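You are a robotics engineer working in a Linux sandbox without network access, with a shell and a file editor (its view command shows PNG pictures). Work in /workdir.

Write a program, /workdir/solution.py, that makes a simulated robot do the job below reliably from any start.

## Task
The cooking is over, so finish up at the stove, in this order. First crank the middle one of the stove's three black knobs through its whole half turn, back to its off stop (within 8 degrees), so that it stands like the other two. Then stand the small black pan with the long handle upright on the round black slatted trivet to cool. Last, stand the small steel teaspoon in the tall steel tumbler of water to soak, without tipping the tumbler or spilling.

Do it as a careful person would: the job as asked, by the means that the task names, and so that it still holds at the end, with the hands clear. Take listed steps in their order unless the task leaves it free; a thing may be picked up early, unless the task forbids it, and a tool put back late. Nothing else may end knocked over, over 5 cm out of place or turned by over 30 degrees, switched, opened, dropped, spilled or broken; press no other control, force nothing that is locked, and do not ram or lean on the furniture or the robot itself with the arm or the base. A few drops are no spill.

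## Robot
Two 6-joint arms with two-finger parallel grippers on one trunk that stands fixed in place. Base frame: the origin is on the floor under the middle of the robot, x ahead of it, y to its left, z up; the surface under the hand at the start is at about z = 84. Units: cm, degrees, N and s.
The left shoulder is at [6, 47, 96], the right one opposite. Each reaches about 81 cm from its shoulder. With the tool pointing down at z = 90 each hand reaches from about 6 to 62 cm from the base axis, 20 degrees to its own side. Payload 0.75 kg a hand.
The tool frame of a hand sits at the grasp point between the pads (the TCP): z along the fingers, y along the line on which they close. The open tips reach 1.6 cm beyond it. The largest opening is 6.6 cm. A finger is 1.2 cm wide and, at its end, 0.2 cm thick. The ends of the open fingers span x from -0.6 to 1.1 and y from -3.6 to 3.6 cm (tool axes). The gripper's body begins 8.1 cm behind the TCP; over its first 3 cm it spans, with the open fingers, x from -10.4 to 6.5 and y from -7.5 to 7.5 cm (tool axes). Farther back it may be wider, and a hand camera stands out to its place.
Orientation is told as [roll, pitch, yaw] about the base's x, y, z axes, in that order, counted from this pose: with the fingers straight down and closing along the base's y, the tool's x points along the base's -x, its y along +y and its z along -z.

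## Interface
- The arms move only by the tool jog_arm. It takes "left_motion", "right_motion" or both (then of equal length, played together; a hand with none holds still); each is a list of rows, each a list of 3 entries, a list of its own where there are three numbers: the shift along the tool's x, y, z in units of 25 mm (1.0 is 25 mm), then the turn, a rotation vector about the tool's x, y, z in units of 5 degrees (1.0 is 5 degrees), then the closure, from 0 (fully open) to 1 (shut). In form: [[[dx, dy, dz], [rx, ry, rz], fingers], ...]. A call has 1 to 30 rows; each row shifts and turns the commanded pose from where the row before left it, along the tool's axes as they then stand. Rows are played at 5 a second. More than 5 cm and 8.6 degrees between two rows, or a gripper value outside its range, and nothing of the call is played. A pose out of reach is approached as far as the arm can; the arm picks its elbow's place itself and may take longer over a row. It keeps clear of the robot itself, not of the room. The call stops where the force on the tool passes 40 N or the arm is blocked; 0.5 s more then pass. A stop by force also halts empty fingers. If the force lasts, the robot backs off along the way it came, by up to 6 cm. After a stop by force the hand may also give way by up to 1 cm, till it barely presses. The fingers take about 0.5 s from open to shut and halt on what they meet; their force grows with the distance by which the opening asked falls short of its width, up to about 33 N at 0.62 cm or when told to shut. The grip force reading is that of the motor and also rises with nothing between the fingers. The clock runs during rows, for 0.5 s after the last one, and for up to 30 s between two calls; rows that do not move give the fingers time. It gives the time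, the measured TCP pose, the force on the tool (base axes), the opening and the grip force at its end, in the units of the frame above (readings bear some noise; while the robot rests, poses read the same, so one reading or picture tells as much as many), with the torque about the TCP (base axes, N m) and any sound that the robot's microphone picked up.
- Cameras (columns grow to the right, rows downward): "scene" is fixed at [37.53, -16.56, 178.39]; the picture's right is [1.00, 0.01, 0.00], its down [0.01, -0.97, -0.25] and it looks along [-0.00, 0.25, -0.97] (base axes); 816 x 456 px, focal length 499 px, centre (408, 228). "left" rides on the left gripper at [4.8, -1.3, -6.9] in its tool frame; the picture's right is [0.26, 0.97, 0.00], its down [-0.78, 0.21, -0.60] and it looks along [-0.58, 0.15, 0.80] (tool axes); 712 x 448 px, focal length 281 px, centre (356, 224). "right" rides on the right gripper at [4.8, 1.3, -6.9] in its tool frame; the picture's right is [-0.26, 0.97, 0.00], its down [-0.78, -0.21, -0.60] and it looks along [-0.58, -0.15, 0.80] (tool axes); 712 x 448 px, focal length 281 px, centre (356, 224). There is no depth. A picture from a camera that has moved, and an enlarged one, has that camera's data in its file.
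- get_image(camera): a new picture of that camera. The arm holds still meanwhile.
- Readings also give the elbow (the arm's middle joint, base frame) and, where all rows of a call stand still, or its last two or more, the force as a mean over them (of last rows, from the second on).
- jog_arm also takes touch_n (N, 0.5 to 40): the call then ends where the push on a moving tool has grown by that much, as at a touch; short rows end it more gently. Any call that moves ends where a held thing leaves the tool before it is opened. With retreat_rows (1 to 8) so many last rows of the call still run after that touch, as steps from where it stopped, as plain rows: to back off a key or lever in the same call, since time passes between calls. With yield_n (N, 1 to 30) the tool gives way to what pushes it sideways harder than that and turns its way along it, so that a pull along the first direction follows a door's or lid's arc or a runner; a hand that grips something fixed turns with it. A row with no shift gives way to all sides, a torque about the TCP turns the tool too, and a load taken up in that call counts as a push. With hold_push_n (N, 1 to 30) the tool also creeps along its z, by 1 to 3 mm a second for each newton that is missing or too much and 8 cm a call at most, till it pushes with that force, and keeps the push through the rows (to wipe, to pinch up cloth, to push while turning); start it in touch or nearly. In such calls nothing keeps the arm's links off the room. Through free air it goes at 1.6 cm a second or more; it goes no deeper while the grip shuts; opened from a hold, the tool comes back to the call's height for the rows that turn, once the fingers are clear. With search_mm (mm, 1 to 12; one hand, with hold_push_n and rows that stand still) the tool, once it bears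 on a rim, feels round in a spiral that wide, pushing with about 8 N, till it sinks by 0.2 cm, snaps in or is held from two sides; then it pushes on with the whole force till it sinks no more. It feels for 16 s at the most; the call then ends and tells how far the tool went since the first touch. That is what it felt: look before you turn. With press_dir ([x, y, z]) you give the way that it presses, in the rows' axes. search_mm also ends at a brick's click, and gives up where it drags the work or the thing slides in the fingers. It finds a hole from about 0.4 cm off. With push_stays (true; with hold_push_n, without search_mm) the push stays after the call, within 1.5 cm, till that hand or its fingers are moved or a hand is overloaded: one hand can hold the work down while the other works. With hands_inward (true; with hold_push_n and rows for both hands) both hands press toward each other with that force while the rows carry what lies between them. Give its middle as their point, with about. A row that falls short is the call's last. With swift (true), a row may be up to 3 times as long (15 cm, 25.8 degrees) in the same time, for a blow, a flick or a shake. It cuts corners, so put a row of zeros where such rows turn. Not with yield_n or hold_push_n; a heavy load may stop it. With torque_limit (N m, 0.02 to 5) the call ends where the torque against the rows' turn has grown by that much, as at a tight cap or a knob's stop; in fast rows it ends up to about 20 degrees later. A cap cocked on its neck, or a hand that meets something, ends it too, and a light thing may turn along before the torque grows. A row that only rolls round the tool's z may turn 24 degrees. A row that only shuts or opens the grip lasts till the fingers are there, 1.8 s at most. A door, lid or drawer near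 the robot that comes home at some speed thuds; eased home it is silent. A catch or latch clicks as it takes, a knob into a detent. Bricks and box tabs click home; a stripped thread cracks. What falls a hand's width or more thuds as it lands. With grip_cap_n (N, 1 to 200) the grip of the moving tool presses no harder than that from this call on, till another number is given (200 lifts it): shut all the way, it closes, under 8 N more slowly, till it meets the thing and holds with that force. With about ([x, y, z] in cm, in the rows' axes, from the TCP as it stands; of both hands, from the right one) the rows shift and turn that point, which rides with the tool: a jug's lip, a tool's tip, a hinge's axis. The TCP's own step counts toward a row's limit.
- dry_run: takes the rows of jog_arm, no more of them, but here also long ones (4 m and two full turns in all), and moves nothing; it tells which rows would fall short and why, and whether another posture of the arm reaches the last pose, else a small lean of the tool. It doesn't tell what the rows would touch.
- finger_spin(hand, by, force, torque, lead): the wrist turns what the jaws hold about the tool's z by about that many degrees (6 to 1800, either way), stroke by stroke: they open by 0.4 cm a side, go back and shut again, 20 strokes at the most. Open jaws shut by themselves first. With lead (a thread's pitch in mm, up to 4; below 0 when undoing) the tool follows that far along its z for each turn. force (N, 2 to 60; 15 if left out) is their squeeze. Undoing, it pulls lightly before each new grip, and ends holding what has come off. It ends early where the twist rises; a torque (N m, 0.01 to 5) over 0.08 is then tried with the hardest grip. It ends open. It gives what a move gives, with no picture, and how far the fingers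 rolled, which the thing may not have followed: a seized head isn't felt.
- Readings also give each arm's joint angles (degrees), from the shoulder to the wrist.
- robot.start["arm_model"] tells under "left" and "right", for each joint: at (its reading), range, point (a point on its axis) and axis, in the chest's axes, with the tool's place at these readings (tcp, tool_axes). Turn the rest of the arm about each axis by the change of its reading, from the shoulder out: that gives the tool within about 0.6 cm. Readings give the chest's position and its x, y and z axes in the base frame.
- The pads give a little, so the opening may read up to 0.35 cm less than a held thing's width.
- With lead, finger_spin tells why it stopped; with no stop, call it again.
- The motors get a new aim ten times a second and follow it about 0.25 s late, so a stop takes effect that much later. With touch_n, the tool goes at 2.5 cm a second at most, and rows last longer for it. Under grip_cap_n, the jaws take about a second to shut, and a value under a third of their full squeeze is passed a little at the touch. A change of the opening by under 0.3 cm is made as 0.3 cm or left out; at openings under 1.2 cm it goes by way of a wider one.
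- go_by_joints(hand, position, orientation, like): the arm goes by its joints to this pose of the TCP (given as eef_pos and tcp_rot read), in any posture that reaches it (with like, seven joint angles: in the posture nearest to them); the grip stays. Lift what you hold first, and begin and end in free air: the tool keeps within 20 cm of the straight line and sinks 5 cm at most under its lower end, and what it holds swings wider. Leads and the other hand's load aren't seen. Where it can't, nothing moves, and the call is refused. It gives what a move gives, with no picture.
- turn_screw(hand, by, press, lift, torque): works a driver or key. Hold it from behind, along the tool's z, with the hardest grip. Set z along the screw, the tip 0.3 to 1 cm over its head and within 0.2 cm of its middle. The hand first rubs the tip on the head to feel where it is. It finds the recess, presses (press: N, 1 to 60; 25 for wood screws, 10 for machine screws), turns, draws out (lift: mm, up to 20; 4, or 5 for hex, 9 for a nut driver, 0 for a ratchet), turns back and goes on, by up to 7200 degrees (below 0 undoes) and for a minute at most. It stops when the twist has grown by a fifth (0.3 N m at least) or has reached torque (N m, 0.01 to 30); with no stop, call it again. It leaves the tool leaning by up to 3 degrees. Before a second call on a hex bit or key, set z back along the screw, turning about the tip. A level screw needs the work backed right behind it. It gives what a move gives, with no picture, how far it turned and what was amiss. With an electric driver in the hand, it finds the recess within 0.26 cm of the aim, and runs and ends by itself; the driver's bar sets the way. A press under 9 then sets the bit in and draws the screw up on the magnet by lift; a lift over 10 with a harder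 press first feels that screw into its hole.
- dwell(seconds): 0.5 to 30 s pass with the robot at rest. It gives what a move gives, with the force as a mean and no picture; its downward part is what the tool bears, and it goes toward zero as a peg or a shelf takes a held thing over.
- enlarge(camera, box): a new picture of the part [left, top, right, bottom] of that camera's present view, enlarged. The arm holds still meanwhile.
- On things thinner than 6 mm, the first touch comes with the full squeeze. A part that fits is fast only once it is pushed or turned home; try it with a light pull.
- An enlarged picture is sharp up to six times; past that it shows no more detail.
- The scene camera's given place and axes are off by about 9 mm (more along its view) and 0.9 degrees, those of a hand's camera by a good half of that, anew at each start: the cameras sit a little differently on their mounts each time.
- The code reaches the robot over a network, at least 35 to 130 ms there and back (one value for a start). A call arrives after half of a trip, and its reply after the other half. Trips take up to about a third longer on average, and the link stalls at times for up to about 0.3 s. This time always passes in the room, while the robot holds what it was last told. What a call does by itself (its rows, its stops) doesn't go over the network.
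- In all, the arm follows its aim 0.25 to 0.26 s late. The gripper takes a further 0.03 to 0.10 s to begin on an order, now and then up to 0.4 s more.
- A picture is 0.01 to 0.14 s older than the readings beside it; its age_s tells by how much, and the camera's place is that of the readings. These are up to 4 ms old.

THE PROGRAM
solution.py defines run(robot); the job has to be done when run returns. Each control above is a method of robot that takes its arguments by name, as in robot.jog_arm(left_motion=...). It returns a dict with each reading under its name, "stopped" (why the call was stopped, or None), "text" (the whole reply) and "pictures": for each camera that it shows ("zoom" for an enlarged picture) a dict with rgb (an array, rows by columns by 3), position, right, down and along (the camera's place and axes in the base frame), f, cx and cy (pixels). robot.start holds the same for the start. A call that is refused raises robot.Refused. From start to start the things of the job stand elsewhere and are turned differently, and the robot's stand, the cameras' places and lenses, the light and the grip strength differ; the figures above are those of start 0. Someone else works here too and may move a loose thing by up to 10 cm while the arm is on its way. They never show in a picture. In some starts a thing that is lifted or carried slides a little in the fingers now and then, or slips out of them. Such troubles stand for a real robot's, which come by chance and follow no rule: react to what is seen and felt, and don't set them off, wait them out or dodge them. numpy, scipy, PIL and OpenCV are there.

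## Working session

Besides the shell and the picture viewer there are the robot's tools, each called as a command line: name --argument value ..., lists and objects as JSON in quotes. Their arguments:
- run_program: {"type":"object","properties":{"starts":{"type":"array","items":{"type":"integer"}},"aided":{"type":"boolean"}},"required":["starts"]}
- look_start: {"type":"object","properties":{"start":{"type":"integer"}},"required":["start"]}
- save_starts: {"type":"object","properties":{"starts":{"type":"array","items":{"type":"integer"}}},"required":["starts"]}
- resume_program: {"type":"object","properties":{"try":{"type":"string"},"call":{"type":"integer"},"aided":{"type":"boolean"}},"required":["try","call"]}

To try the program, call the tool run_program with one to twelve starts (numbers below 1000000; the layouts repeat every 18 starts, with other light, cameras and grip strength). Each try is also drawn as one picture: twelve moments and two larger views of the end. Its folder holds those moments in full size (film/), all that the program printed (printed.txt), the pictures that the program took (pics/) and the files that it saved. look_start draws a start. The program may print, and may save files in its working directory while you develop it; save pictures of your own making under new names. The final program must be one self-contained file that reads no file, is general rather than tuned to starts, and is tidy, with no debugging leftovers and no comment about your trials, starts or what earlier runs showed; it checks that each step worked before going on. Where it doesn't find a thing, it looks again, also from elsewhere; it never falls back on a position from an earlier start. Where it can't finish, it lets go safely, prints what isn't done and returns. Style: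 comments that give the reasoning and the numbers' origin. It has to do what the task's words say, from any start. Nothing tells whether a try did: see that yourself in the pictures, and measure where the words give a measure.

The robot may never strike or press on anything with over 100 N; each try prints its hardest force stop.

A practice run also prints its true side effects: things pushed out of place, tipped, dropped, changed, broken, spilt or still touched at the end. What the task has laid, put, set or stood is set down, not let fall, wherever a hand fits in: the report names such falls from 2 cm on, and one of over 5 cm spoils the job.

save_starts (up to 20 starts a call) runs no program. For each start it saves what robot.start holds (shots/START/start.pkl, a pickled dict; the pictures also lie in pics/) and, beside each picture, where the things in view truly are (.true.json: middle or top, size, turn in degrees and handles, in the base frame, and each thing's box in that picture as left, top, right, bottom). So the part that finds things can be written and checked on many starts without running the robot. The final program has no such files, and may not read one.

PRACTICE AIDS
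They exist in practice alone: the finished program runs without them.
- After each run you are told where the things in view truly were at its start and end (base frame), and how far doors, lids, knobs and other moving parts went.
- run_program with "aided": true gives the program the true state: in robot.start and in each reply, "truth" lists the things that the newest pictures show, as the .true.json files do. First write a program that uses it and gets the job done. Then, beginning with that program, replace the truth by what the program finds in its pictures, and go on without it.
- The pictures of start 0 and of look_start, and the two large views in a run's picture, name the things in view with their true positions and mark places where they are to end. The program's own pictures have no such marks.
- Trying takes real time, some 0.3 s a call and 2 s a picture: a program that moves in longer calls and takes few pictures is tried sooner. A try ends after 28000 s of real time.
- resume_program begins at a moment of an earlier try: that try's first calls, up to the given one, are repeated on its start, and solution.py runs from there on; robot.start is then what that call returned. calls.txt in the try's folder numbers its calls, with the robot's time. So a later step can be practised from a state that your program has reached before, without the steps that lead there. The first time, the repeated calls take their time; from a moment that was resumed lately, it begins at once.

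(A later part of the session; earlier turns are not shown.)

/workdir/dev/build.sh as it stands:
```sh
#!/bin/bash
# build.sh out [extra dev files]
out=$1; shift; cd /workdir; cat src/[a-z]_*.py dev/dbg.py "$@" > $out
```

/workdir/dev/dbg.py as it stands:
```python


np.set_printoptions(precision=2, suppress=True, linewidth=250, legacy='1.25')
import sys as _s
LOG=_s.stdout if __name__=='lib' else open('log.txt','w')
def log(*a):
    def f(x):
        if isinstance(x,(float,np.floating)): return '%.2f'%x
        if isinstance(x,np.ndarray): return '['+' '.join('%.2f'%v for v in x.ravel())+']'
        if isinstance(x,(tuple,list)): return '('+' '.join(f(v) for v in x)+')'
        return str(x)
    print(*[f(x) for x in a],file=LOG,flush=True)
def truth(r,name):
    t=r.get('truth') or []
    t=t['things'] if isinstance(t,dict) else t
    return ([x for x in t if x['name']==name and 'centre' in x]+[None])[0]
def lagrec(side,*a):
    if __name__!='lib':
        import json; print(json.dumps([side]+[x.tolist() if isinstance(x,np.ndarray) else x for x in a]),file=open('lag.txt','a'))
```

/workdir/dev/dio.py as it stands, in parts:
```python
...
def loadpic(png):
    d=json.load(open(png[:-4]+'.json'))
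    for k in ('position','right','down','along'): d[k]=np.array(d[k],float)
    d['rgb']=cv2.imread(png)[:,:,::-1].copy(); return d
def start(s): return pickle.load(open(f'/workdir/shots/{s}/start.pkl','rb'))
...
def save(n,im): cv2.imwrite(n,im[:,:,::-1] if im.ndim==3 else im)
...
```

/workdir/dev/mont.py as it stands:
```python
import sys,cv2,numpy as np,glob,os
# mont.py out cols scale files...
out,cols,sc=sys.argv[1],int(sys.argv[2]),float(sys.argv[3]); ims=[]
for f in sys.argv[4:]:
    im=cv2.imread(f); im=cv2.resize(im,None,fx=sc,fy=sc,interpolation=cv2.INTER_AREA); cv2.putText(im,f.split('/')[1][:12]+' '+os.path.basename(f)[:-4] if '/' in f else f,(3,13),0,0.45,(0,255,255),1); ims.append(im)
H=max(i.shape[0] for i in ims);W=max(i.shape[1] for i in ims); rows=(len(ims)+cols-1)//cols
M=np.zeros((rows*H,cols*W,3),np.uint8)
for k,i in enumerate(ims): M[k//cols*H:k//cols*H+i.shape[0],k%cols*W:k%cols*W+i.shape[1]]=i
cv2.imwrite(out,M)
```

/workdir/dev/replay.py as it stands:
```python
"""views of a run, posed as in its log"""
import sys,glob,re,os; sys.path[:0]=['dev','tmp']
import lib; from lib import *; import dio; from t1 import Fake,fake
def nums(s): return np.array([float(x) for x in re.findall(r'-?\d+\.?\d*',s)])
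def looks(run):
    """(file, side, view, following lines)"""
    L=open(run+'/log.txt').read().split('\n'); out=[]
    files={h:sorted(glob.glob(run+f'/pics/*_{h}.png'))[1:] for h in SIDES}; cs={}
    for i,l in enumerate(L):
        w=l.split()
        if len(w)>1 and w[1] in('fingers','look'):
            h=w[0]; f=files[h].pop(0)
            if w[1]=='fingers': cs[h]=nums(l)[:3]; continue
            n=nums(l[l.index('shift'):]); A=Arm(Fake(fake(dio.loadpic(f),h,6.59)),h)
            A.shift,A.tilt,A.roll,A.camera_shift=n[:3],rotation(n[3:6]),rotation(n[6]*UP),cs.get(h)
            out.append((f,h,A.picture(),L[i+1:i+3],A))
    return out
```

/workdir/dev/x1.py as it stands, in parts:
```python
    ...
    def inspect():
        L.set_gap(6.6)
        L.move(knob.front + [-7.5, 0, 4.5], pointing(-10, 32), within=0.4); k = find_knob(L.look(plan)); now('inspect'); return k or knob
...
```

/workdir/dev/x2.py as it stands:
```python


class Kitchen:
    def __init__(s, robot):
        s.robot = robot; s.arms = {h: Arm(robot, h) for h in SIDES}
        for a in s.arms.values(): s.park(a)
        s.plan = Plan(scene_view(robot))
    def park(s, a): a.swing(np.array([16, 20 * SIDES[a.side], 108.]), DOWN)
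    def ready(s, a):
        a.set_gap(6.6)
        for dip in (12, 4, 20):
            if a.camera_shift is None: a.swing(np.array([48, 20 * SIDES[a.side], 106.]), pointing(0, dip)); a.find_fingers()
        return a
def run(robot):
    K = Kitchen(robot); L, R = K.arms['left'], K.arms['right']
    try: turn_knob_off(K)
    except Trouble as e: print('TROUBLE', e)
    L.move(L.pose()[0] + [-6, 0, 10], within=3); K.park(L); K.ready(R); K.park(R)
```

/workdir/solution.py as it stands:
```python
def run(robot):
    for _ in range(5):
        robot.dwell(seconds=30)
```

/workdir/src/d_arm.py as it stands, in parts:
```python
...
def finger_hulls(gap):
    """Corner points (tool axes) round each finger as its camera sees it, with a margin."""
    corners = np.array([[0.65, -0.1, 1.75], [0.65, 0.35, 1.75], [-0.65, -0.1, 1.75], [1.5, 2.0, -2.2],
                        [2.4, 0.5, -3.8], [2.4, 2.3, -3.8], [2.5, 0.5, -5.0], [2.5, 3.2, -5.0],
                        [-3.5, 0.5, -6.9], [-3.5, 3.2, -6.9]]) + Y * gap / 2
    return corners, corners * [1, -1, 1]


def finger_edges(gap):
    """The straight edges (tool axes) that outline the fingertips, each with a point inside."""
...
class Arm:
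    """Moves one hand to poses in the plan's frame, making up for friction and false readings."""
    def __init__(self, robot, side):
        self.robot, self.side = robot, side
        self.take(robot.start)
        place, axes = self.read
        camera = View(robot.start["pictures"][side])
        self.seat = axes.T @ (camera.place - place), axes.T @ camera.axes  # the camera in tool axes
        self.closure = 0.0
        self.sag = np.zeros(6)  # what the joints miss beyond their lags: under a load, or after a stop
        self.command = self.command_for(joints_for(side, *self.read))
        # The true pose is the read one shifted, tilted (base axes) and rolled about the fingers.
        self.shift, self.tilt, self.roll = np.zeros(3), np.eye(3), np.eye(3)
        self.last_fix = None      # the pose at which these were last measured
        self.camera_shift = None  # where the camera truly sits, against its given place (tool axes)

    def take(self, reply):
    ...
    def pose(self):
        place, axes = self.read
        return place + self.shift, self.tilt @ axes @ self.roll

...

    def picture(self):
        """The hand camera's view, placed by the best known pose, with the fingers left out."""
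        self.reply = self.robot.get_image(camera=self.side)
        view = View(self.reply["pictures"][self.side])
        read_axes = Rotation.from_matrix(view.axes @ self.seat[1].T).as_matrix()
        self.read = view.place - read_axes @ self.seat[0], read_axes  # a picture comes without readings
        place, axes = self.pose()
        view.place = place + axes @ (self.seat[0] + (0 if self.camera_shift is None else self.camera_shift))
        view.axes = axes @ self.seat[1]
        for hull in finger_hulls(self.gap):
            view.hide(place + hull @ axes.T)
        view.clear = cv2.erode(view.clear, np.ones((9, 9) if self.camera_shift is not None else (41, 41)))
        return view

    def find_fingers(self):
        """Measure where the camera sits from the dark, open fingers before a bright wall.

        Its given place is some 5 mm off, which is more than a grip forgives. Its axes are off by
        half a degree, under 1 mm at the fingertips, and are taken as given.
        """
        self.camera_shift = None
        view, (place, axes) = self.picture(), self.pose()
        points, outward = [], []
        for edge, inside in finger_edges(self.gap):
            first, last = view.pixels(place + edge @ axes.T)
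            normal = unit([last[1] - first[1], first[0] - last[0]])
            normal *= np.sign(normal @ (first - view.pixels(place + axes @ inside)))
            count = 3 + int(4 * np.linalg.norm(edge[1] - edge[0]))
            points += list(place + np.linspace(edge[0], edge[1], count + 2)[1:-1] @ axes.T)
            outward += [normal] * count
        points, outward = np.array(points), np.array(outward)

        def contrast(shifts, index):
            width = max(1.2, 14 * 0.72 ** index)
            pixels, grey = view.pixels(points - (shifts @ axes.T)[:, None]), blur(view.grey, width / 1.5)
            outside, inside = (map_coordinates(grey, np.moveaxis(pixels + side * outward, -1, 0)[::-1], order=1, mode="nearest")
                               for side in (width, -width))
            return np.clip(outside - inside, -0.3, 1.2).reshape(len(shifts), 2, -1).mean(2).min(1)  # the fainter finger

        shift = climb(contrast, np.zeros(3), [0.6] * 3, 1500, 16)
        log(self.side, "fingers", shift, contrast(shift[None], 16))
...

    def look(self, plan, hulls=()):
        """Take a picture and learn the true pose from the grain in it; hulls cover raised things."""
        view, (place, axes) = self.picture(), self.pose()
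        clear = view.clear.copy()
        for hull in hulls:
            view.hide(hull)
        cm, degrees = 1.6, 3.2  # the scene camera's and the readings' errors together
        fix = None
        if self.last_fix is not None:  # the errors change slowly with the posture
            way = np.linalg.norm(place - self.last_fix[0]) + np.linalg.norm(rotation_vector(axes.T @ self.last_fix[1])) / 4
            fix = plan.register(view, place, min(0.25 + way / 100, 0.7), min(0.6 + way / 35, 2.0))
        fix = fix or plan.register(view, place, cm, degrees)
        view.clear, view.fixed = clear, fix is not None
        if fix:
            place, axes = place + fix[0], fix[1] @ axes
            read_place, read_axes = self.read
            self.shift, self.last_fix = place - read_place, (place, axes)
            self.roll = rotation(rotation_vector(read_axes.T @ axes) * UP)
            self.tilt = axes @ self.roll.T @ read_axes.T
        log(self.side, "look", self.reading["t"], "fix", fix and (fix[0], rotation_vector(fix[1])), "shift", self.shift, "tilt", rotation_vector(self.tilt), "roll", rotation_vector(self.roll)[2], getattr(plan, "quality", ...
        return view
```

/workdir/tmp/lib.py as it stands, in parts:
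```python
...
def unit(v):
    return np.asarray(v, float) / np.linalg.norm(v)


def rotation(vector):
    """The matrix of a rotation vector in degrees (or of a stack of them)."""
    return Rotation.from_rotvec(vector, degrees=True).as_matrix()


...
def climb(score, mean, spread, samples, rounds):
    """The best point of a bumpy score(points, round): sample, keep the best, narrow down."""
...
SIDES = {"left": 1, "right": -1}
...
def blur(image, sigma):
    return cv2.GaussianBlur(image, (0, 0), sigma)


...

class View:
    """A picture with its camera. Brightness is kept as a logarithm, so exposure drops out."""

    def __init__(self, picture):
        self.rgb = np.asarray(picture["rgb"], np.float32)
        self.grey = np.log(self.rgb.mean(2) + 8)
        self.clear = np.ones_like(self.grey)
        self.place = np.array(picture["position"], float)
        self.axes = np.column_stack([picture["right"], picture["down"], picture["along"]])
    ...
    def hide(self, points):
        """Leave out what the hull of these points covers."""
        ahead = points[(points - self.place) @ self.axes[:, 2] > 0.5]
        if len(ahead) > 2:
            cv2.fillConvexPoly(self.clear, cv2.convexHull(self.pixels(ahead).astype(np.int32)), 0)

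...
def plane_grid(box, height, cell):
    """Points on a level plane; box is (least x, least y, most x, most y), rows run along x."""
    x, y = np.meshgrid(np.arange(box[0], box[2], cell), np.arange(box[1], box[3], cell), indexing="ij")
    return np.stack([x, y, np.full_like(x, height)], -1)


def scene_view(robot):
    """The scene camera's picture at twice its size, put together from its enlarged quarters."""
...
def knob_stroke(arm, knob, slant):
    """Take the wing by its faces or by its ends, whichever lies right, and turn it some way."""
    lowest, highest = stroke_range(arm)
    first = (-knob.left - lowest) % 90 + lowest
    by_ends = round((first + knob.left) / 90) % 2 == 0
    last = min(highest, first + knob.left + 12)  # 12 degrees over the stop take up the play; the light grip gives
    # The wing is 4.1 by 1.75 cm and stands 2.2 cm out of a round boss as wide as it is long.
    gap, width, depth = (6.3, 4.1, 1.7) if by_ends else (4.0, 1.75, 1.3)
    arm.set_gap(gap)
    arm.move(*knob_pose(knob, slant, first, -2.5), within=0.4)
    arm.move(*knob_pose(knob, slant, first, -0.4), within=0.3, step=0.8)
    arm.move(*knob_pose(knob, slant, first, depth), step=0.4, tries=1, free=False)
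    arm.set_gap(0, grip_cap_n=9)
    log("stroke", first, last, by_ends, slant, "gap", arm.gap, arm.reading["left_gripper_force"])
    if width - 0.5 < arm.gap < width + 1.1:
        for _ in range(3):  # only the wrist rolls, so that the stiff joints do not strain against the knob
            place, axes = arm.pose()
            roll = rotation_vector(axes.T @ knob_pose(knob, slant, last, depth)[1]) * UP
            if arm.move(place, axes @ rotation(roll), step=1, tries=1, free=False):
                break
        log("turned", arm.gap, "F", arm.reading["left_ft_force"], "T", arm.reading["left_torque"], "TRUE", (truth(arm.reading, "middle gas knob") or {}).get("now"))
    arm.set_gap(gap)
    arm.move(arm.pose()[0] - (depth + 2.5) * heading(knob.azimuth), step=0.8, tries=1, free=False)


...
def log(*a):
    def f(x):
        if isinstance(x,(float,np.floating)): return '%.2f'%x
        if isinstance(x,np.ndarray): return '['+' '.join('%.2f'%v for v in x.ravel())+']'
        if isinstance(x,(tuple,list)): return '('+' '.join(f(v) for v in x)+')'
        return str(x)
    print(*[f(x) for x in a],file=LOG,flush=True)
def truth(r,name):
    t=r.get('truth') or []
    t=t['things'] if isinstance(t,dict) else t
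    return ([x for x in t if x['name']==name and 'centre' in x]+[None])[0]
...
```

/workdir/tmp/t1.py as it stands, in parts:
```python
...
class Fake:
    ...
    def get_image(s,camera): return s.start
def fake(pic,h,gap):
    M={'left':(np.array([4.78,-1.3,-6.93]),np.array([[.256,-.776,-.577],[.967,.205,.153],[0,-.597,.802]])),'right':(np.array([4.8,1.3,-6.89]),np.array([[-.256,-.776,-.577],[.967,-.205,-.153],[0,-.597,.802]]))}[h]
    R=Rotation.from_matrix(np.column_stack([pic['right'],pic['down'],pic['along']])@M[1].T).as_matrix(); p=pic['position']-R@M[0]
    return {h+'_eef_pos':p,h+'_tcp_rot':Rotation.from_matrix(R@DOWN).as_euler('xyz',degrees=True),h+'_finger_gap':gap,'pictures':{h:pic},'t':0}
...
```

View /workdir/tmp/o.png

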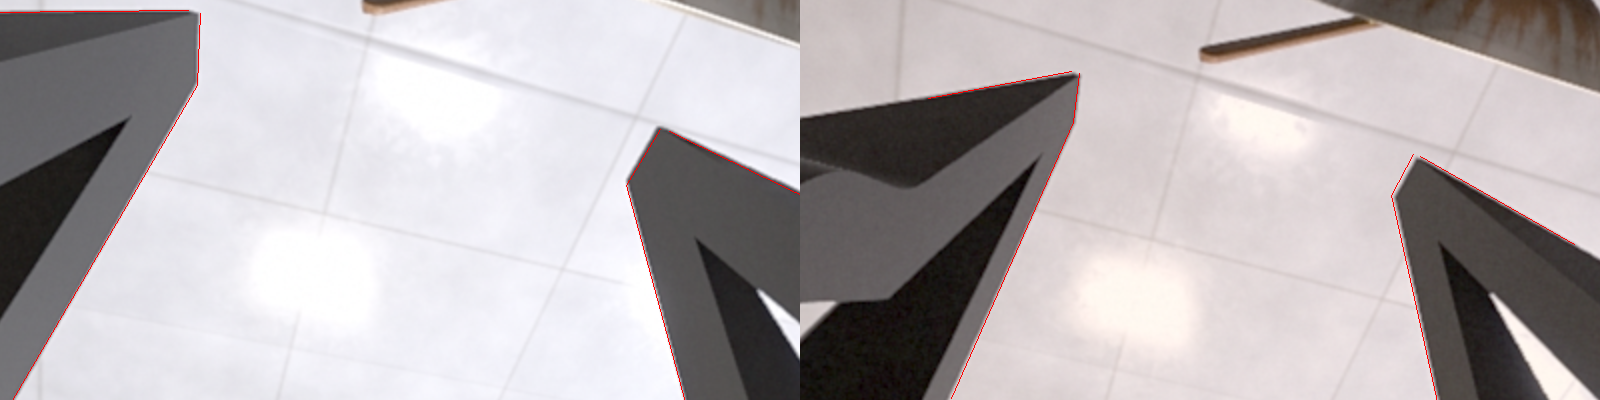

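```bash
cd /workdir; grep -E "^(stroke|turned|left STOP)" -A1 runs/015_start5/log.txt | sed -n '22,30p' | cut -c1-260; sed -n '50,62p' runs/015_start5/calls.txt | tr '\n' ';'
cat > dev/x4.py <<'E'
def run(robot):
    r = robot.dwell(seconds=0.5)
    for k in range(12):
        print(k, np.array(r['left_eef_pos']), np.array(r['left_joint angles']), r['left_finger_gap'], r['left_gripper_force'], r['left_ft_force'], r['left_torque'], (truth(r, 'middle gas knob') or {}).get('now'), r['stopped'])
        r = robot.jog_arm(left_motion=[[[0, 0, 0], [0, 0, .8], 1]] * 2)
E
dev/build.sh solution.py dev/x4.py
```

```text
--
stroke -56.94 12.00 True (-10 30) gap 4.49 7.70
left STOP stopped in row 20 (left hand): the held thing left the tool; the commanded pose is now the measured one (9.60 -7.20 -0.80)
left  move [68.61 11.61 89.18] miss [0.00 0.58 -1.12] [-0.48 1.30 0.09] sag [-0.04 0.02 -0.71 0.32 0.24 -0.08] F (9.60 -7.20 -0.80)
--
turned 3.19 F (6.60 -5.90 -0.10) T (0.28 0.16 0.38) TRUE 51.90
left  move [64.43 12.25 88.10] miss [-0.01 -0.04 -0.61] [-0.15 0.45 -0.36] sag [-0.04 0.02 -0.71 0.32 0.24 -0.08] F (-7.50 6.10 -1.10)
--
stroke -50.93 12.00 True (-10 30) gap 4.41 6.60
50 90.0 s get_image;51 92.9 s jog_arm;52 96.0 s jog_arm;53 97.8 s jog_arm;54 100.2 s jog_arm;55 102.6 s jog_arm;56 107.5 s jog_arm;57 109.2 s jog_arm;58 111.0 s jog_arm;59 113.3 s jog_arm;60 114.7 s jog_arm;61 116.8 s jog_arm;62 116.8 s get_image;
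```

resume_program --try "015_start5" --call 55 --aided true

```text
start 5: the program ran to its end; ended at 118 s after 13 calls; force stops 0; side effects: knob is still touched; the machine was left at fault (leak burner); the machine was left at fault (leak burner); picture: runs/019_start5/film.png
truly, at the start (base frame, cm): middle gas knob middle [72.7, 12.4, 88.9], turned to 180.0 degrees (shut 0.0, open 180.0); small black tempering pan middle [42.0, -1.7, 87.3], turned -90.0 degrees; trivet top [38.0, 28.0, 85.8], turned -90.0 degrees; teaspoon middle [55.0, -5.0, 84.7], turned -90.0 degrees; tumbler top [44.0, -17.0, 84.4], turned -90.0 degrees; trivet middle [38.0, 28.0, 84.9], turned -90.0 degrees; steel tumbler middle [44.0, -17.0, 89.2], turned -90.0 degrees; lighter plunger middle [60.1, -3.6, 85.0], slid to -0.0 (shut 0.0, open 1.4); kitchen scale middle [40.0, -42.0, 84.9], turned -86.0 degrees; pot tongs handle middle [66.0, 40.9, 85.3], turned to -6.0 degrees (shut -6.0, open 35.0); steel pot tongs middle [63.6, 42.2, 85.6], turned 151.0 degrees; left gas knob middle [72.7, 23.3, 88.9], turned to -0.0 degrees (shut 0.0, open 180.0); kitchen scale tare button middle [31.8, -48.1, 85.9], slid to -0.0 (shut 0.0, open 0.2)
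truly, at the end (base frame, cm): middle gas knob middle [72.7, 12.4, 88.9], turned to 51.8 degrees (shut 0.0, open 180.0); small black tempering pan middle [42.0, -1.7, 87.3], turned -90.0 degrees; trivet top [38.0, 28.0, 85.8], turned -90.0 degrees; teaspoon middle [55.0, -5.0, 84.7], turned -90.0 degrees; tumbler top [44.0, -17.0, 84.4], turned -90.0 degrees; left gas knob middle [72.7, 23.3, 88.9], turned to -0.0 degrees (shut 0.0, open 180.0); right gas knob middle [72.7, 1.2, 88.9], turned to -0.0 degrees (shut 0.0, open 180.0); steel gas lighter middle [68.0, -5.5, 84.9], turned 166.0 degrees; lighter plunger middle [60.1, -3.6, 85.0], slid to -0.0 (shut 0.0, open 1.4); steel pot tongs middle [63.6, 42.2, 85.6], turned 151.0 degrees; pot tongs handle middle [66.0, 40.9, 85.3], turned to -6.0 degrees (shut -6.0, open 35.0); wooden spoon middle [83.3, 32.2, 102.8], turned -116.0 degrees; black pan support middle [100.7, 13.8, 94.4], turned -50.0 degrees; middle brass burner middle [100.7, 13.8, 94.3], turned -90.0 degrees; black pan support middle [89.2, 40.3, 94.3], turned -54.0 degrees; left brass burner middle [89.2, 40.3, 94.3], turned -90.0 degrees
truly, parts that move: middle gas knob turns from 0 (shut) to 180 (open) degrees: 180 at the start, 51.8 to 180 on the way, 51.8 at the end; lighter plunger slides from 0 (shut) to 14 (open) mm: -0 at the start, -0 to -0 on the way, -0 at the end; pot tongs handle turns from -6 (shut) to 35 (open) degrees: -6 at the start, -6 to -6 on the way, -6 at the end; left gas knob turns from 0 (shut) to 180 (open) degrees: -0 at the start, -0 to -0 on the way, -0 at the end; kitchen scale tare button slides from 0 (shut) to 2 (open) mm: -0 at the start, -0 to -0 on the way, -0 at the end; right gas knob turns from 0 (shut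) to 180 (open) degrees: -0 at the start, -0 to -0 on the way, -0 at the end
0 [70.49 12.6  89.63] [ 32.8  54.8   0.   52.2 -50.9  22.8 126.5] 4.46 9.0 [0.3, -1.1, -0.6] [0.07, -0.24, -0.18] 60.8 None
1 [70.4  12.54 89.54] [ 32.8  54.8   0.   52.2 -50.3  22.9 119.2] 4.41 6.9 [3.4, -3.8, -2.3] [-0.43, -0.01, -0.11] 58.2 None
2 [70.34 12.49 89.42] [ 32.9  54.8   0.   52.5 -51.3  22.6 112.5] 4.39 7.0 [11.2, -9.8, 0.1] [-0.05, 0.34, 0.49] 55.9 None
3 [70.21 12.46 89.24] [ 33.   54.8   0.   52.6 -50.5  23.  103.3] 4.26 7.6 [-13.1, 9.7, -1.0] [-0.49, 0.0, -0.23] 54.1 None
4 [70.13 12.49 89.04] [ 33.   54.9   0.   52.6 -50.1  23.2  95.7] 4.09 8.1 [-1.6, -2.6, 0.3] [-0.17, 0.38, 0.5] 53.8 None
5 [70.04 12.5  88.85] [ 33.1  54.9   0.   52.7 -49.7  23.5  87.7] 4.02 6.4 [-22.4, 13.1, -0.7] [-0.33, 0.03, 0.03] 52.1 None
6 [69.96 12.67 88.51] [ 33.1  55.    0.   52.9 -49.7  23.7  79.2] 3.66 9.9 [-17.3, 7.0, 0.2] [-0.1, 0.25, 0.51] 52.1 None
7 [69.89 12.83 88.25] [ 33.1  55.1   0.   53.1 -49.6  24.   72. ] 3.39 5.1 [-13.2, 4.0, 1.4] [-0.29, 0.18, 0.48] 52.1 None
8 [69.81 12.93 88.03] [ 33.   55.1   0.   53.3 -49.3  24.3  64.9] 3.25 5.5 [-21.5, 7.8, 2.1] [-0.4, 0.23, 0.74] 52.1 None
9 [69.87 13.26 87.79] [ 32.8  55.1   0.   53.5 -49.3  24.5  56. ] 2.77 5.0 [-29.7, 14.0, 2.0] [0.08, 0.04, 0.79] 52.2 None
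10 [70.21 13.63 87.85] [ 32.4  55.3   0.   53.4 -50.1  23.9  47.9] 2.38 7.7 [-8.1, 3.5, 1.1] [0.21, 0.38, 0.8] 51.8 None
11 [70.33 13.81 87.86] [ 32.2  55.3   0.   53.4 -50.6  23.8  39.9] 2.28 9.9 [-8.0, 5.9, 0.3] [0.14, 0.37, 0.81] 51.8 None
```

```bash
cd /workdir; python3 - <<'E'
p='src/d_arm.py'; s=open(p).read()
a=s.index("        def contrast(shifts, index):"); b=s.index("    def look(self")
s=s[:a]+'''        def contrast(pixels, width):
            grey = blur(view.grey, width / 1.5)
            outside, inside = (map_coordinates(grey, np.moveaxis(pixels + side * outward, -1, 0)[::-1], order=1, mode="nearest")
                               for side in (width, -width))
            return outside - inside

        def score(shifts, index):
            pixels = view.pixels(points - (shifts @ axes.T)[:, None])
            return np.clip(contrast(pixels, max(2.5, 14 * 0.8 ** index)), -0.3, 2.0).mean(1)

        shift = climb(score, np.zeros(3), [0.6] * 3, 1500, 12)
        for reach in (9, 4):  # then each point finds its edge, and the shift is fitted to those
            across = view.pixels(points - axes @ shift) + np.arange(-reach, reach, 0.25)[:, None, None] * outward
            steps = contrast(across, 1.2)
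            edges = across[steps.argmax(0), np.arange(len(points))]
            fit = least_squares(lambda s: np.sum((view.pixels(points - axes @ s) - edges) * outward, 1), shift, loss="cauchy")
            shift = fit.x
        log(self.side, "fingers", shift, np.mean((np.abs(fit.fun) < 1.5) & (steps.max(0) > 0.3)), np.median(np.abs(fit.fun)))
        if np.mean((np.abs(fit.fun) < 1.5) & (steps.max(0) > 0.3)) > 0.85:
            self.camera_shift = shift
        return self.camera_shift is not None

'''+s[b:]
open(p,'w').write(s)
p='src/h_knob.py'; s=open(p).read()
s=s.replace("(6.3, 4.1, 1.7)","(6.0, 4.1, 2.4)").replace("grip_cap_n=9","grip_cap_n=14")
s=s.replace('''    # The wing is 4.1 by 1.75 cm and stands 2.2 cm out of a round boss as wide as it is long.
''','''    # The wing is 4.1 by 1.75 cm and stands 2.2 cm out of a round boss as wide as it is long. Its
    # ends are rounded and need a deep grip; on its faces the fingers have to stop short of the boss.
''')
open(p,'w').write(s)
E
dev/build.sh tmp/lib.py; cat > tmp/ff.py <<'E'
import sys; sys.path[:0]=['dev','tmp']
from replay import *
for run in sorted(glob.glob('runs/015_*')+glob.glob('runs/012_start[458]')+['runs/012_start14'],key=lambda r:r[9:]):
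    for h in SIDES:
        f=sorted(glob.glob(run+f'/pics/*_{h}.png'))[1]; print(run[5:],end=' ')
        A=Arm(Fake(fake(dio.loadpic(f),h,6.59)),h); A.find_fingers()
E
python3 tmp/ff.py | paste - -
```

```text
015_start11 left fingers [0.14 0.40 -0.18] 0.98 0.26	015_start11 right fingers [-0.13 -0.19 -0.51] 1.00 0.24
015_start14 left fingers [-0.89 0.24 0.34] 0.80 0.47	015_start14 right fingers [-0.39 0.01 -0.65] 0.85 0.65
012_start14 left fingers [-0.67 -0.05 -0.54] 0.71 0.54	012_start14 right fingers [-0.39 0.01 -0.64] 0.78 0.60
015_start16 left fingers [0.23 0.04 -0.00] 1.00 0.25	015_start16 right fingers [-1.06 -0.09 1.01] 1.00 0.27
015_start4 left fingers [-0.98 0.63 0.63] 1.00 0.20	015_start4 right fingers [0.25 0.26 -0.32] 1.00 0.24
012_start4 left fingers [-0.98 0.63 0.62] 0.98 0.24	012_start4 right fingers [0.25 0.26 -0.32] 0.98 0.24
015_start5 left fingers [-1.35 0.05 1.21] 0.98 0.47	015_start5 right fingers [-0.06 0.41 0.61] 1.00 0.24
012_start5 left fingers [-1.35 0.05 1.24] 0.84 0.39	012_start5 right fingers [-0.06 0.41 0.61] 0.99 0.25
015_start8 left fingers [0.03 -0.49 -0.30] 0.71 0.72	015_start8 right fingers [0.50 0.13 -0.86] 1.00 0.27
012_start8 left fingers [0.26 -0.75 -0.90] 0.93 0.50	012_start8 right fingers [0.50 0.13 -0.87] 1.00 0.28
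```

```bash
cd /workdir; cat > tmp/ff2.py <<'E'
import sys; sys.path[:0]=['dev','tmp']
from replay import *
import inspect
src=inspect.getsource(Arm.find_fingers)
for f in ['runs/015_start8/pics/010_left.png','runs/015_start14/pics/010_left.png']:
    h='left'; A=Arm(Fake(fake(dio.loadpic(f),h,6.59)),h)
    g=dict(vars(lib)); import textwrap
    exec(textwrap.dedent(src).replace("    log(self","    globals().update(locals()); log(self"),g); g['find_fingers'](A)
    view,points,outward,axes,contrast=(g[k] for k in('view','points','outward','axes','contrast')); shift=g['shift']
    print(g['climb'](g['score'], np.zeros(3), [0.6] * 3, 1500, 12), g['climb'](g['score'], np.zeros(3), [0.8] * 3, 4000, 25))
    for reach in (14,9,4,3):
        across = view.pixels(points - axes @ shift) + np.arange(-reach, reach, 0.25)[:, None, None] * outward
        steps = contrast(across, 1.2); edges = across[steps.argmax(0), np.arange(len(points))]
        fit = least_squares(lambda s: np.sum((view.pixels(points - axes @ s) - edges) * outward, 1), shift, loss="cauchy"); shift=fit.x
        print(reach,shift,np.median(np.abs(fit.fun)))
    print(fit.fun.round(1))
E
python3 tmp/ff2.py
```

```text
left fingers [0.03 -0.49 -0.30] 0.71 0.72
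[ 0.06 -0.52 -0.29] [ 0.05 -0.51 -0.26]
14 [ 0.04 -0.5  -0.31] 0.7057250647477403
9 [ 0.04 -0.5  -0.3 ] 0.6967083889684518
4 [ 0.04 -0.5  -0.31] 0.7444279122609022
3 [ 0.04 -0.5  -0.31] 0.7592368304930678
[-0.   0.2 -0.   0.2 -0.  -0.  -0.3 -0.  -0.  -0.3 -0.8 -0.5 -0.5 -0.8 -1.  -0.8  1.   1.   1.   0.8  0.8  0.8  0.5  0.5  0.3  0.5  0.5  0.3  0.   0.3  0.   0.   0.  -0.2  0.  -0.2 -0.2 -0.5 -0.5 -0.5 -1.2 -1.2 -1.2 -1.2 -1.5 -1.2 -1.5  3.   3.
  3.   3.   2.7  2.7  3.   2.5  2.5  2.5  2.7  2.5  2.5  2.5  2.2  2.  -2.7 -2.2 -2.2 -1.2 -0.5  0.  -0.2 -0.2  0.  -0.2 -0.2  0.   0.3  0.3  0.5  0.5  0.5  1.   0.8  0.8  0.8  1.   1.3  1.3  2.3 -1.  -1.   3.   2.  -2.  -2.7]
left fingers [-0.89 0.24 0.34] 0.80 0.47
[-0.88  0.24  0.31] [-0.88  0.24  0.31]
14 [-0.89  0.24  0.34] 0.49316939482432653
9 [-0.89  0.24  0.34] 0.4857322531584546
4 [-0.89  0.24  0.34] 0.49682070504583453
3 [-0.89  0.24  0.34] 0.49392743693442376
[-0.2 -0.2 -0.5  0.  -0.2 -0.2 -0.2 -0.5 -0.5 -0.7 -0.7 -1.  -0.7 -1.2 -1.  -1.   0.7  0.7  0.5  0.5  0.5  0.2  0.5  0.2  0.2  0.5  0.2 -0.  -0.  -0.  -0.  -0.  -0.3 -0.3 -0.3 -0.  -0.5 -0.5 -0.8 -0.8 -1.7 -2.7 -2.7 -2.7 -2.7 -2.7 -2.7  1.8  1.8
  1.5  1.5  1.3  1.   1.   0.8  0.5  0.5  0.5  0.3  0.5  0.5  0.3  0.  -0.5 -1.5 -0.2  0.   0.   0.   0.   0.   0.3 -0.2  0.   0.3  0.3  0.3  0.3  0.   0.3  0.   0.3  0.3  0.3  0.5  0.5  0.5  2.5  2.3 -1.7 -2.2  0.3  3.  -2.7]
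```

```bash
cd /workdir; python3 - <<'E'
p='src/d_arm.py'; s=open(p).read()
a=s.index("    def picture(self):"); b=s.index("    def look(self")
s=s[:a]+'''    def picture(self):
        """The hand camera's view, placed by the best known pose, with the fingers left out."""
        self.reply = self.robot.get_image(camera=self.side)
        view = View(self.reply["pictures"][self.side])
        read_axes = Rotation.from_matrix(view.axes @ self.given_seat[1].T).as_matrix()
        self.read = view.place - read_axes @ self.given_seat[0], read_axes  # a picture comes without readings
        (place, axes), seat = self.pose(), self.seat or self.given_seat
        view.place, view.axes = place + axes @ seat[0], axes @ seat[1]
        for hull in finger_hulls(self.gap):
            view.hide(place + hull @ axes.T)
        view.clear = cv2.erode(view.clear, np.ones((9, 9)))
        return view

    def find_fingers(self):
        """Measure how the camera sits from the outline of the dark, open fingers before a bright
        wall. Its given place may be over 1 cm off, which is more than a grip forgives."""
        view = View(self.robot.get_image(camera=self.side)["pictures"][self.side])
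        view.place, view.axes = self.given_seat
        points, outward = [], []
        for edge, inside in finger_edges(self.gap):
            first, last = view.pixels(edge)
            normal = unit([last[1] - first[1], first[0] - last[0]])
            count = 3 + int(4 * np.linalg.norm(edge[1] - edge[0]))
            points += list(np.linspace(edge[0], edge[1], count + 2)[1:-1])
            outward += [normal * np.sign(normal @ (first - view.pixels(inside)))] * count
        points, outward = np.array(points), np.array(outward)

        def outline(errors):  # each error is a shift and a turn of the camera, in tool axes
            return view.pixels(view.place + (points - view.place - errors[..., None, :3]) @ rotation(errors[..., 3:]))

        def contrast(pixels, width):
            grey = blur(view.grey, width / 1.5)
            return pick(grey, pixels + width * outward) - pick(grey, pixels - width * outward)

        error = climb(lambda errors, index: np.clip(contrast(outline(errors), max(3, 14 * 0.85 ** index)), -0.3, 1.2).mean(1)
                      - 0.002 * np.square(errors[:, 3:]).sum(1), np.zeros(6), [0.7] * 6, 2000, 16)
        for reach in (9, 4):  # then each point finds its edge, and the error is fitted to those
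            across = outline(error) + np.arange(-reach, reach, 0.25)[:, None, None] * outward
            steps = contrast(across, 1.2)
            edges = across[steps.argmax(0), np.arange(len(points))]
            fit = least_squares(lambda e: np.r_[np.sum((outline(e) - edges) * outward, 1), 1.2 * e[3:]], error, loss="soft_l1")
            error = fit.x
        log(self.side, "fingers", error, np.mean((np.abs(fit.fun[:-3]) < 1.5) & (steps.max(0) > 0.3)), np.median(np.abs(fit.fun)))
        if np.mean((np.abs(fit.fun[:-3]) < 1.5) & (steps.max(0) > 0.3)) > 0.85:
            self.seat = view.place + error[:3], rotation(error[3:]) @ view.axes

'''+s[b:]
s=s.replace("self.seat = axes.T @ (camera.place - place), axes.T @ camera.axes  # the camera in tool axes","self.given_seat = axes.T @ (camera.place - place), axes.T @ camera.axes  # the camera in tool axes\n        self.seat = None  # the same as measured")
s=s.replace("        self.last_fix = None      # the pose at which these were last measured\n        self.camera_shift = None  # where the camera truly sits, against its given place (tool axes)\n","        self.last_fix = None  # the pose at which these were last measured\n")
open(p,'w').write(s)
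p='src/c_view.py'; s=open(p).read()
s=s.replace('''class View:''','''def pick(image, pixels):
    """The image's values at any array of (column, row) pairs."""
    return map_coordinates(image, np.moveaxis(pixels, -1, 0)[::-1], order=1, mode="nearest")


class View:''')
open(p,'w').write(s)
E
sed -i 's/a.camera_shift is None/a.seat is None/' dev/x2.py; sed -i 's/A.shift,A.tilt,A.roll,A.camera_shift=n\[:3\],rotation(n\[3:6\]),rotation(n\[6\]\*UP),cs.get(h)/A.shift,A.tilt,A.roll=n[:3],rotation(n[3:6]),rotation(n[6]*UP); e=cs[h]; A.seat=A.given_seat[0]+e[:3],rotation(e[3:6] if len(e)>6 else np.zeros(3))@A.given_seat[1]/; s/cs\[h\]=nums(l)\[:3\]/cs[h]=nums(l)/' dev/replay.py
dev/build.sh tmp/lib.py;  python3 tmp/ff.py | paste - -
```

```text
015_start11 left fingers [0.21 0.32 -0.09 -0.62 -0.67 -0.07] 1.00 0.18	015_start11 right fingers [-0.12 -0.13 -0.50 0.27 -0.07 0.21] 1.00 0.22
015_start14 left fingers [-0.70 -0.11 -0.49 0.09 0.36 -0.59] 1.00 0.24	015_start14 right fingers [-0.40 0.03 -0.68 -0.36 -0.03 0.45] 1.00 0.21
012_start14 left fingers [-0.59 0.27 -0.74 0.99 -0.39 1.64] 0.68 0.37	012_start14 right fingers [-0.39 0.07 -0.67 -0.27 -0.22 0.69] 0.95 0.21
015_start16 left fingers [0.25 0.05 0.01 -0.07 -0.16 0.09] 1.00 0.22	015_start16 right fingers [-1.02 -0.06 1.07 0.09 -0.55 0.16] 1.00 0.23
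015_start4 left fingers [-0.94 0.70 0.66 0.36 -0.44 0.23] 1.00 0.17	015_start4 right fingers [0.24 0.23 -0.34 -0.06 0.17 -0.12] 1.00 0.07
012_start4 left fingers [-0.94 0.71 0.65 0.38 -0.44 0.30] 0.99 0.21	012_start4 right fingers [0.24 0.25 -0.34 -0.01 0.15 -0.07] 0.98 0.20
015_start5 left fingers [-1.33 0.06 1.22 -0.20 -0.17 0.25] 1.00 0.20	015_start5 right fingers [-0.04 0.34 0.59 -0.37 -0.05 -0.26] 1.00 0.25
012_start5 left fingers [-1.33 0.07 1.19 -0.27 -0.11 0.36] 0.90 0.21	012_start5 right fingers [-0.04 0.36 0.61 -0.28 -0.18 -0.17] 0.99 0.25
015_start8 left fingers [0.05 0.02 -0.64 2.46 1.16 1.96] 0.74 0.51	015_start8 right fingers [0.49 0.17 -0.87 -0.06 0.01 0.34] 1.00 0.23
012_start8 left fingers [0.23 -0.64 -0.98 0.67 0.39 0.16] 0.94 0.23	012_start8 right fingers [0.48 0.19 -0.87 -0.03 0.04 0.47] 1.00 0.22
```

```bash
cd /workdir; python3 - <<'E'
p='src/d_arm.py'; s=open(p).read()
s=s.replace('''        def contrast(pixels, width):
            grey = blur(view.grey, width / 1.5)
''','''        def contrast(pixels, width):  # in plain brightness, where no facet's edge rivals the outline
            grey = blur(view.rgb.mean(2) / np.percentile(view.rgb, 75), width / 1.5)
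''').replace('''np.clip(contrast(outline(errors), max(3, 14 * 0.85 ** index)), -0.3, 1.2).mean(1)
                      - 0.002 *''','''contrast(outline(errors), max(3, 14 * 0.85 ** index)).mean(1)
                      - 0.002 *''').replace("steps.max(0) > 0.3","steps.max(0) > 0.1")
open(p,'w').write(s)
E
dev/build.sh tmp/lib.py;  python3 tmp/ff.py | paste - - | cut -c1-170
```

```text
015_start11 left fingers [0.21 0.32 -0.09 -0.62 -0.70 -0.05] 1.00 0.21	015_start11 right fingers [-0.13 -0.13 -0.52 0.23 -0.00 0.18] 1.00 0.23
015_start14 left fingers [-0.68 -0.11 -0.56 0.11 0.25 -0.55] 1.00 0.23	015_start14 right fingers [-0.41 0.03 -0.71 -0.37 0.02 0.47] 1.00 0.18
012_start14 left fingers [-0.59 0.24 -0.77 0.98 -0.32 1.43] 0.67 0.34	012_start14 right fingers [-0.39 0.07 -0.71 -0.24 -0.16 0.65] 0.90 0.13
015_start16 left fingers [0.26 0.04 -0.02 -0.12 -0.15 0.10] 1.00 0.23	015_start16 right fingers [-1.01 -0.06 1.04 0.06 -0.59 0.13] 1.00 0.22
015_start4 left fingers [-0.93 0.69 0.64 0.30 -0.46 0.20] 1.00 0.24	015_start4 right fingers [0.25 0.24 -0.34 -0.04 0.10 -0.10] 1.00 0.12
012_start4 left fingers [-0.94 0.69 0.63 0.27 -0.40 0.22] 0.95 0.19	012_start4 right fingers [0.24 0.25 -0.34 0.00 0.12 -0.07] 0.98 0.22
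015_start5 left fingers [-1.33 0.05 1.20 -0.24 -0.18 0.25] 1.00 0.24	015_start5 right fingers [-0.04 0.36 0.55 -0.29 -0.06 -0.16] 1.00 0.23
012_start5 left fingers [-1.33 0.06 1.17 -0.31 -0.05 0.31] 0.87 0.21	012_start5 right fingers [-0.04 0.38 0.56 -0.25 -0.13 -0.08] 0.99 0.22
015_start8 left fingers [0.23 -0.66 -0.98 0.68 0.36 0.03] 1.00 0.20	015_start8 right fingers [0.50 0.16 -0.90 -0.12 0.02 0.29] 1.00 0.21
012_start8 left fingers [0.24 -0.63 -1.01 0.72 0.35 0.17] 0.88 0.21	012_start8 right fingers [0.49 0.19 -0.90 -0.05 -0.01 0.43] 1.00 0.15
```

```bash
cd /workdir; cat >> dev/replay.py <<'E'
class Tiles:
    def __init__(s,run,k):
        z=sorted(glob.glob(run+'/pics/*_zoom.png'))[4*k:4*k+4]; s.z=[dio.loadpic(f) for f in z]
        s.s=dio.loadpic([f for f in sorted(glob.glob(run+'/pics/*_scene.png')) if f<z[0]][-1])
    def get_image(s,camera): return {'pictures':{'scene':s.s}}
    def enlarge(s,camera,box): return {'pictures':{'zoom':s.z.pop(0)}}
def scene(run,k=0): return scene_view(Tiles(run,k))
def top(v,box,z,cell,gamma=.7):
    P=plane_grid(box,z,cell); im=cv2.remap(v.rgb,v.pixels(P).astype(np.float32),None,cv2.INTER_LINEAR)
    return (255*(im.clip(0,255)/255)**gamma).astype(np.uint8)[::-1,::-1].copy()
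E
cat > tmp/v.py <<'E'
import sys; sys.path[:0]=['dev','tmp']
from replay import *
ims=[top(scene('runs/'+r),(26,-28,68,42),85,.11) for r in ('012_start1','012_start8','012_start14','015_start16')]
dio.save('tmp/o.png',np.vstack([np.hstack(ims[:2]),np.hstack(ims[2:])]))
E
python3 tmp/v.py
```

```text
(no output)
```

View /workdir/tmp/o.png

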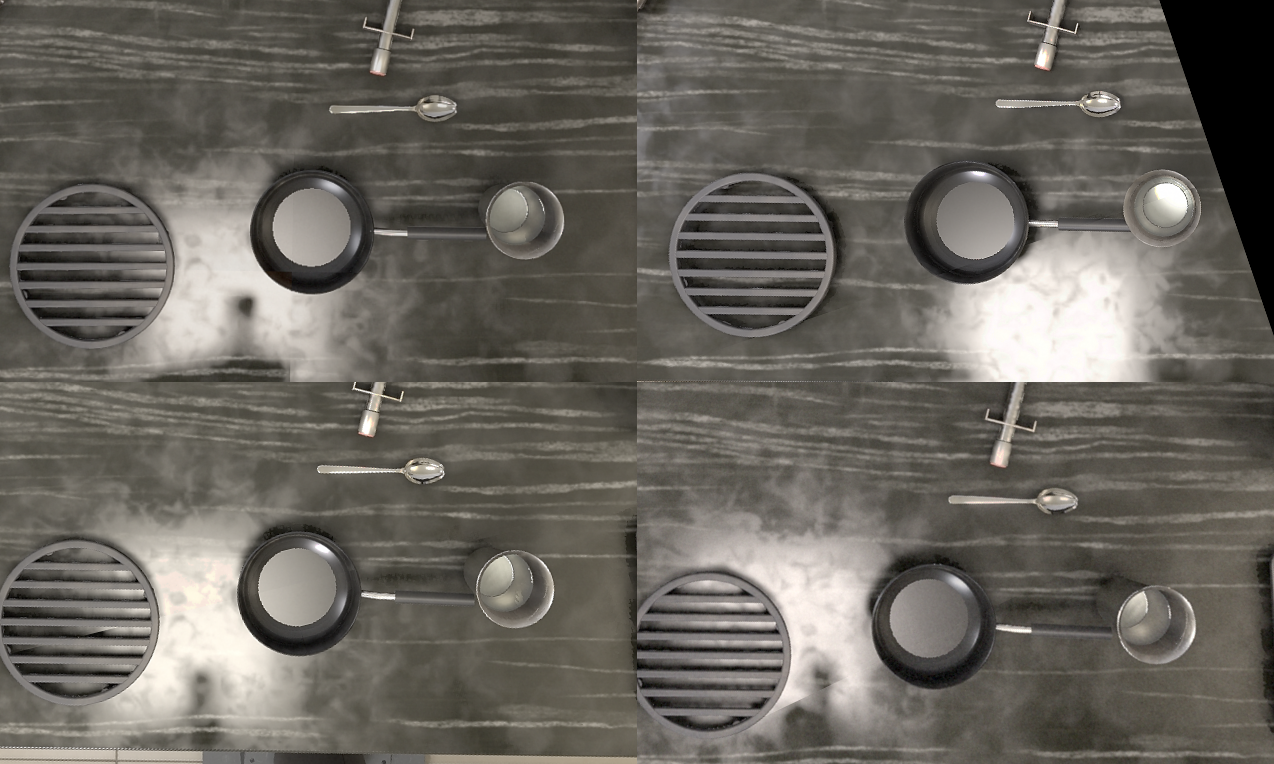

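```bash
cd /workdir; python3 dev/mont.py tmp/o.png 3 0.62 $(ls runs/012_start10/pics/*left.png | tail -4) $(ls runs/012_start10/pics/*right.png | tail -2); python3 - <<'E'
import sys; sys.path[:0]=['dev']
import dio,numpy as np
np.set_printoptions(precision=1,suppress=True,linewidth=200)
for s in range(18):
    p=dio.start(s)['pictures']['scene']; h,w=p['rgb'].shape[:2]; C=[]
    for u,v in((0,0),(w,0),(w,h),(0,h)):
        d=np.array(p['along'])+(u-p['cx'])/p['f']*np.array(p['right'])+(v-p['cy'])/p['f']*np.array(p['down']); C.append((p['position']+d*(84-p['position'][2])/d[2])[:2])
    print(s,np.array(p['position']),round(p['f']),np.array(C).round().astype(int).ravel())
E
```

```text
0 [ 37.5 -16.6 178.4] 499 [-54  60 128  61 109 -32 -34 -33]
1 [ 57.1   9.6 181.7] 491 [-16 -80 -12 102  82  85  80 -67]
2 [ 79.7   1.6 211.7] 626 [-45 -76  -3 123  96  78  64 -75]
3 [ 56.8  12.5 216.3] 626 [ 14 -97 -39  80  58  99 106 -59]
4 [ 72.8 -25.5 208.4] 626 [-88 -34  43 133 113  40  18 -80]
5 [ 57.6  -9.2 179.1] 494 [-68 -53  25 120 101  49  33 -77]
6 [ 48.5 -21.4 176.7] 569 [-53  45 113  81 109  -9 -12 -35]
7 [ 61.5   0.1 179.7] 427 [ -44 -106  -25  122   87   81   74  -83]
8 [ 47.7 -20.2 177.2] 559 [-62  34 101  90 108  -2 -11 -42]
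9 [ 53.6   1.5 181.3] 482 [-14 -88 -13  92  82  79  81 -76]
10 [ 51.5  29.3 178.8] 482 [  67 -112  -91   23    2   83  112  -12]
11 [ 52.6  -7.2 180.3] 525 [-65   9  82 107 117  21   2 -57]
12 [ 52.3   5.2 181.6] 468 [ -9 -92 -22  93  77  87  88 -73]
13 [ 62.2  24.4 215.7] 626 [  27 -100  -58   73   40  104  112  -42]
14 [ 65.5  14.9 180.9] 513 [ 18 -86 -23  83  68  90 102 -50]
15 [ 51.2   8.6 181.8] 424 [  30 -112  -52   73   50  106  123  -57]
16 [ 65.6  22.6 179. ] 518 [ 31 -94 -47  69  46  90 106 -35]
17 [ 62.3 -10.7 177.8] 617 [-33 -47  29  86  92  40  43 -66]
```

View /workdir/tmp/o.png

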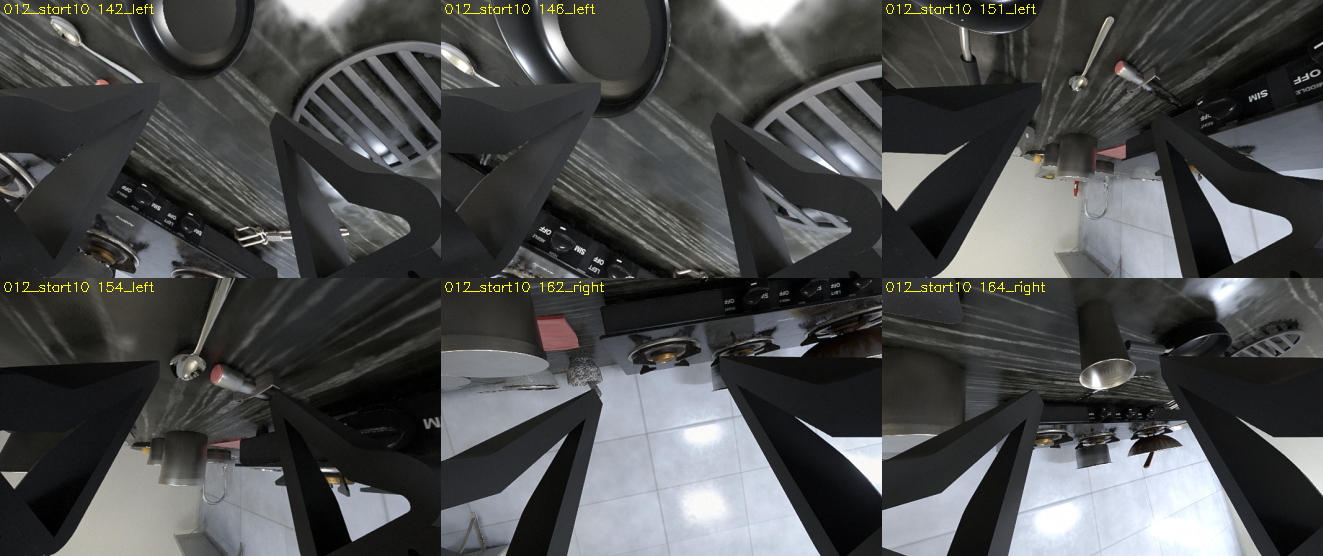

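```bash
cd /workdir
cat > tmp/v.py <<'E'
import sys; sys.path[:0]=['dev','tmp']
from replay import *
ims=[]
for r in ('012_start1','012_start7'):
    L=[x for x in looks('runs/'+r) if x[1]=='left'][-4:]
    s=scene('runs/'+r,1)
    c={'012_start1':(56,-1),'012_start7':(55,-5)}[r]; box=(c[0]-4,c[1]-11,c[0]+4,c[1]+11)
    ims.append(np.vstack([top(v,box,84.7,.033,.8) for v in (s,L[0][2],L[2][2],L[3][2])]))
    print([x[2].place for x in L])
dio.save('tmp/o.png',np.hstack(ims))
E
python3 tmp/v.py
```

```text
[array([ 36.89,  13.63, 107.21]), array([ 35.33,  14.51, 100.01]), array([ 47.47,  17.48, 101.77]), array([51.62, 12.88, 92.42])]
[array([ 34.59,   7.62, 107.81]), array([ 34.72,   9.48, 100.88]), array([ 47.85,  13.58, 101.42]), array([51.77,  8.89, 92.56])]
```

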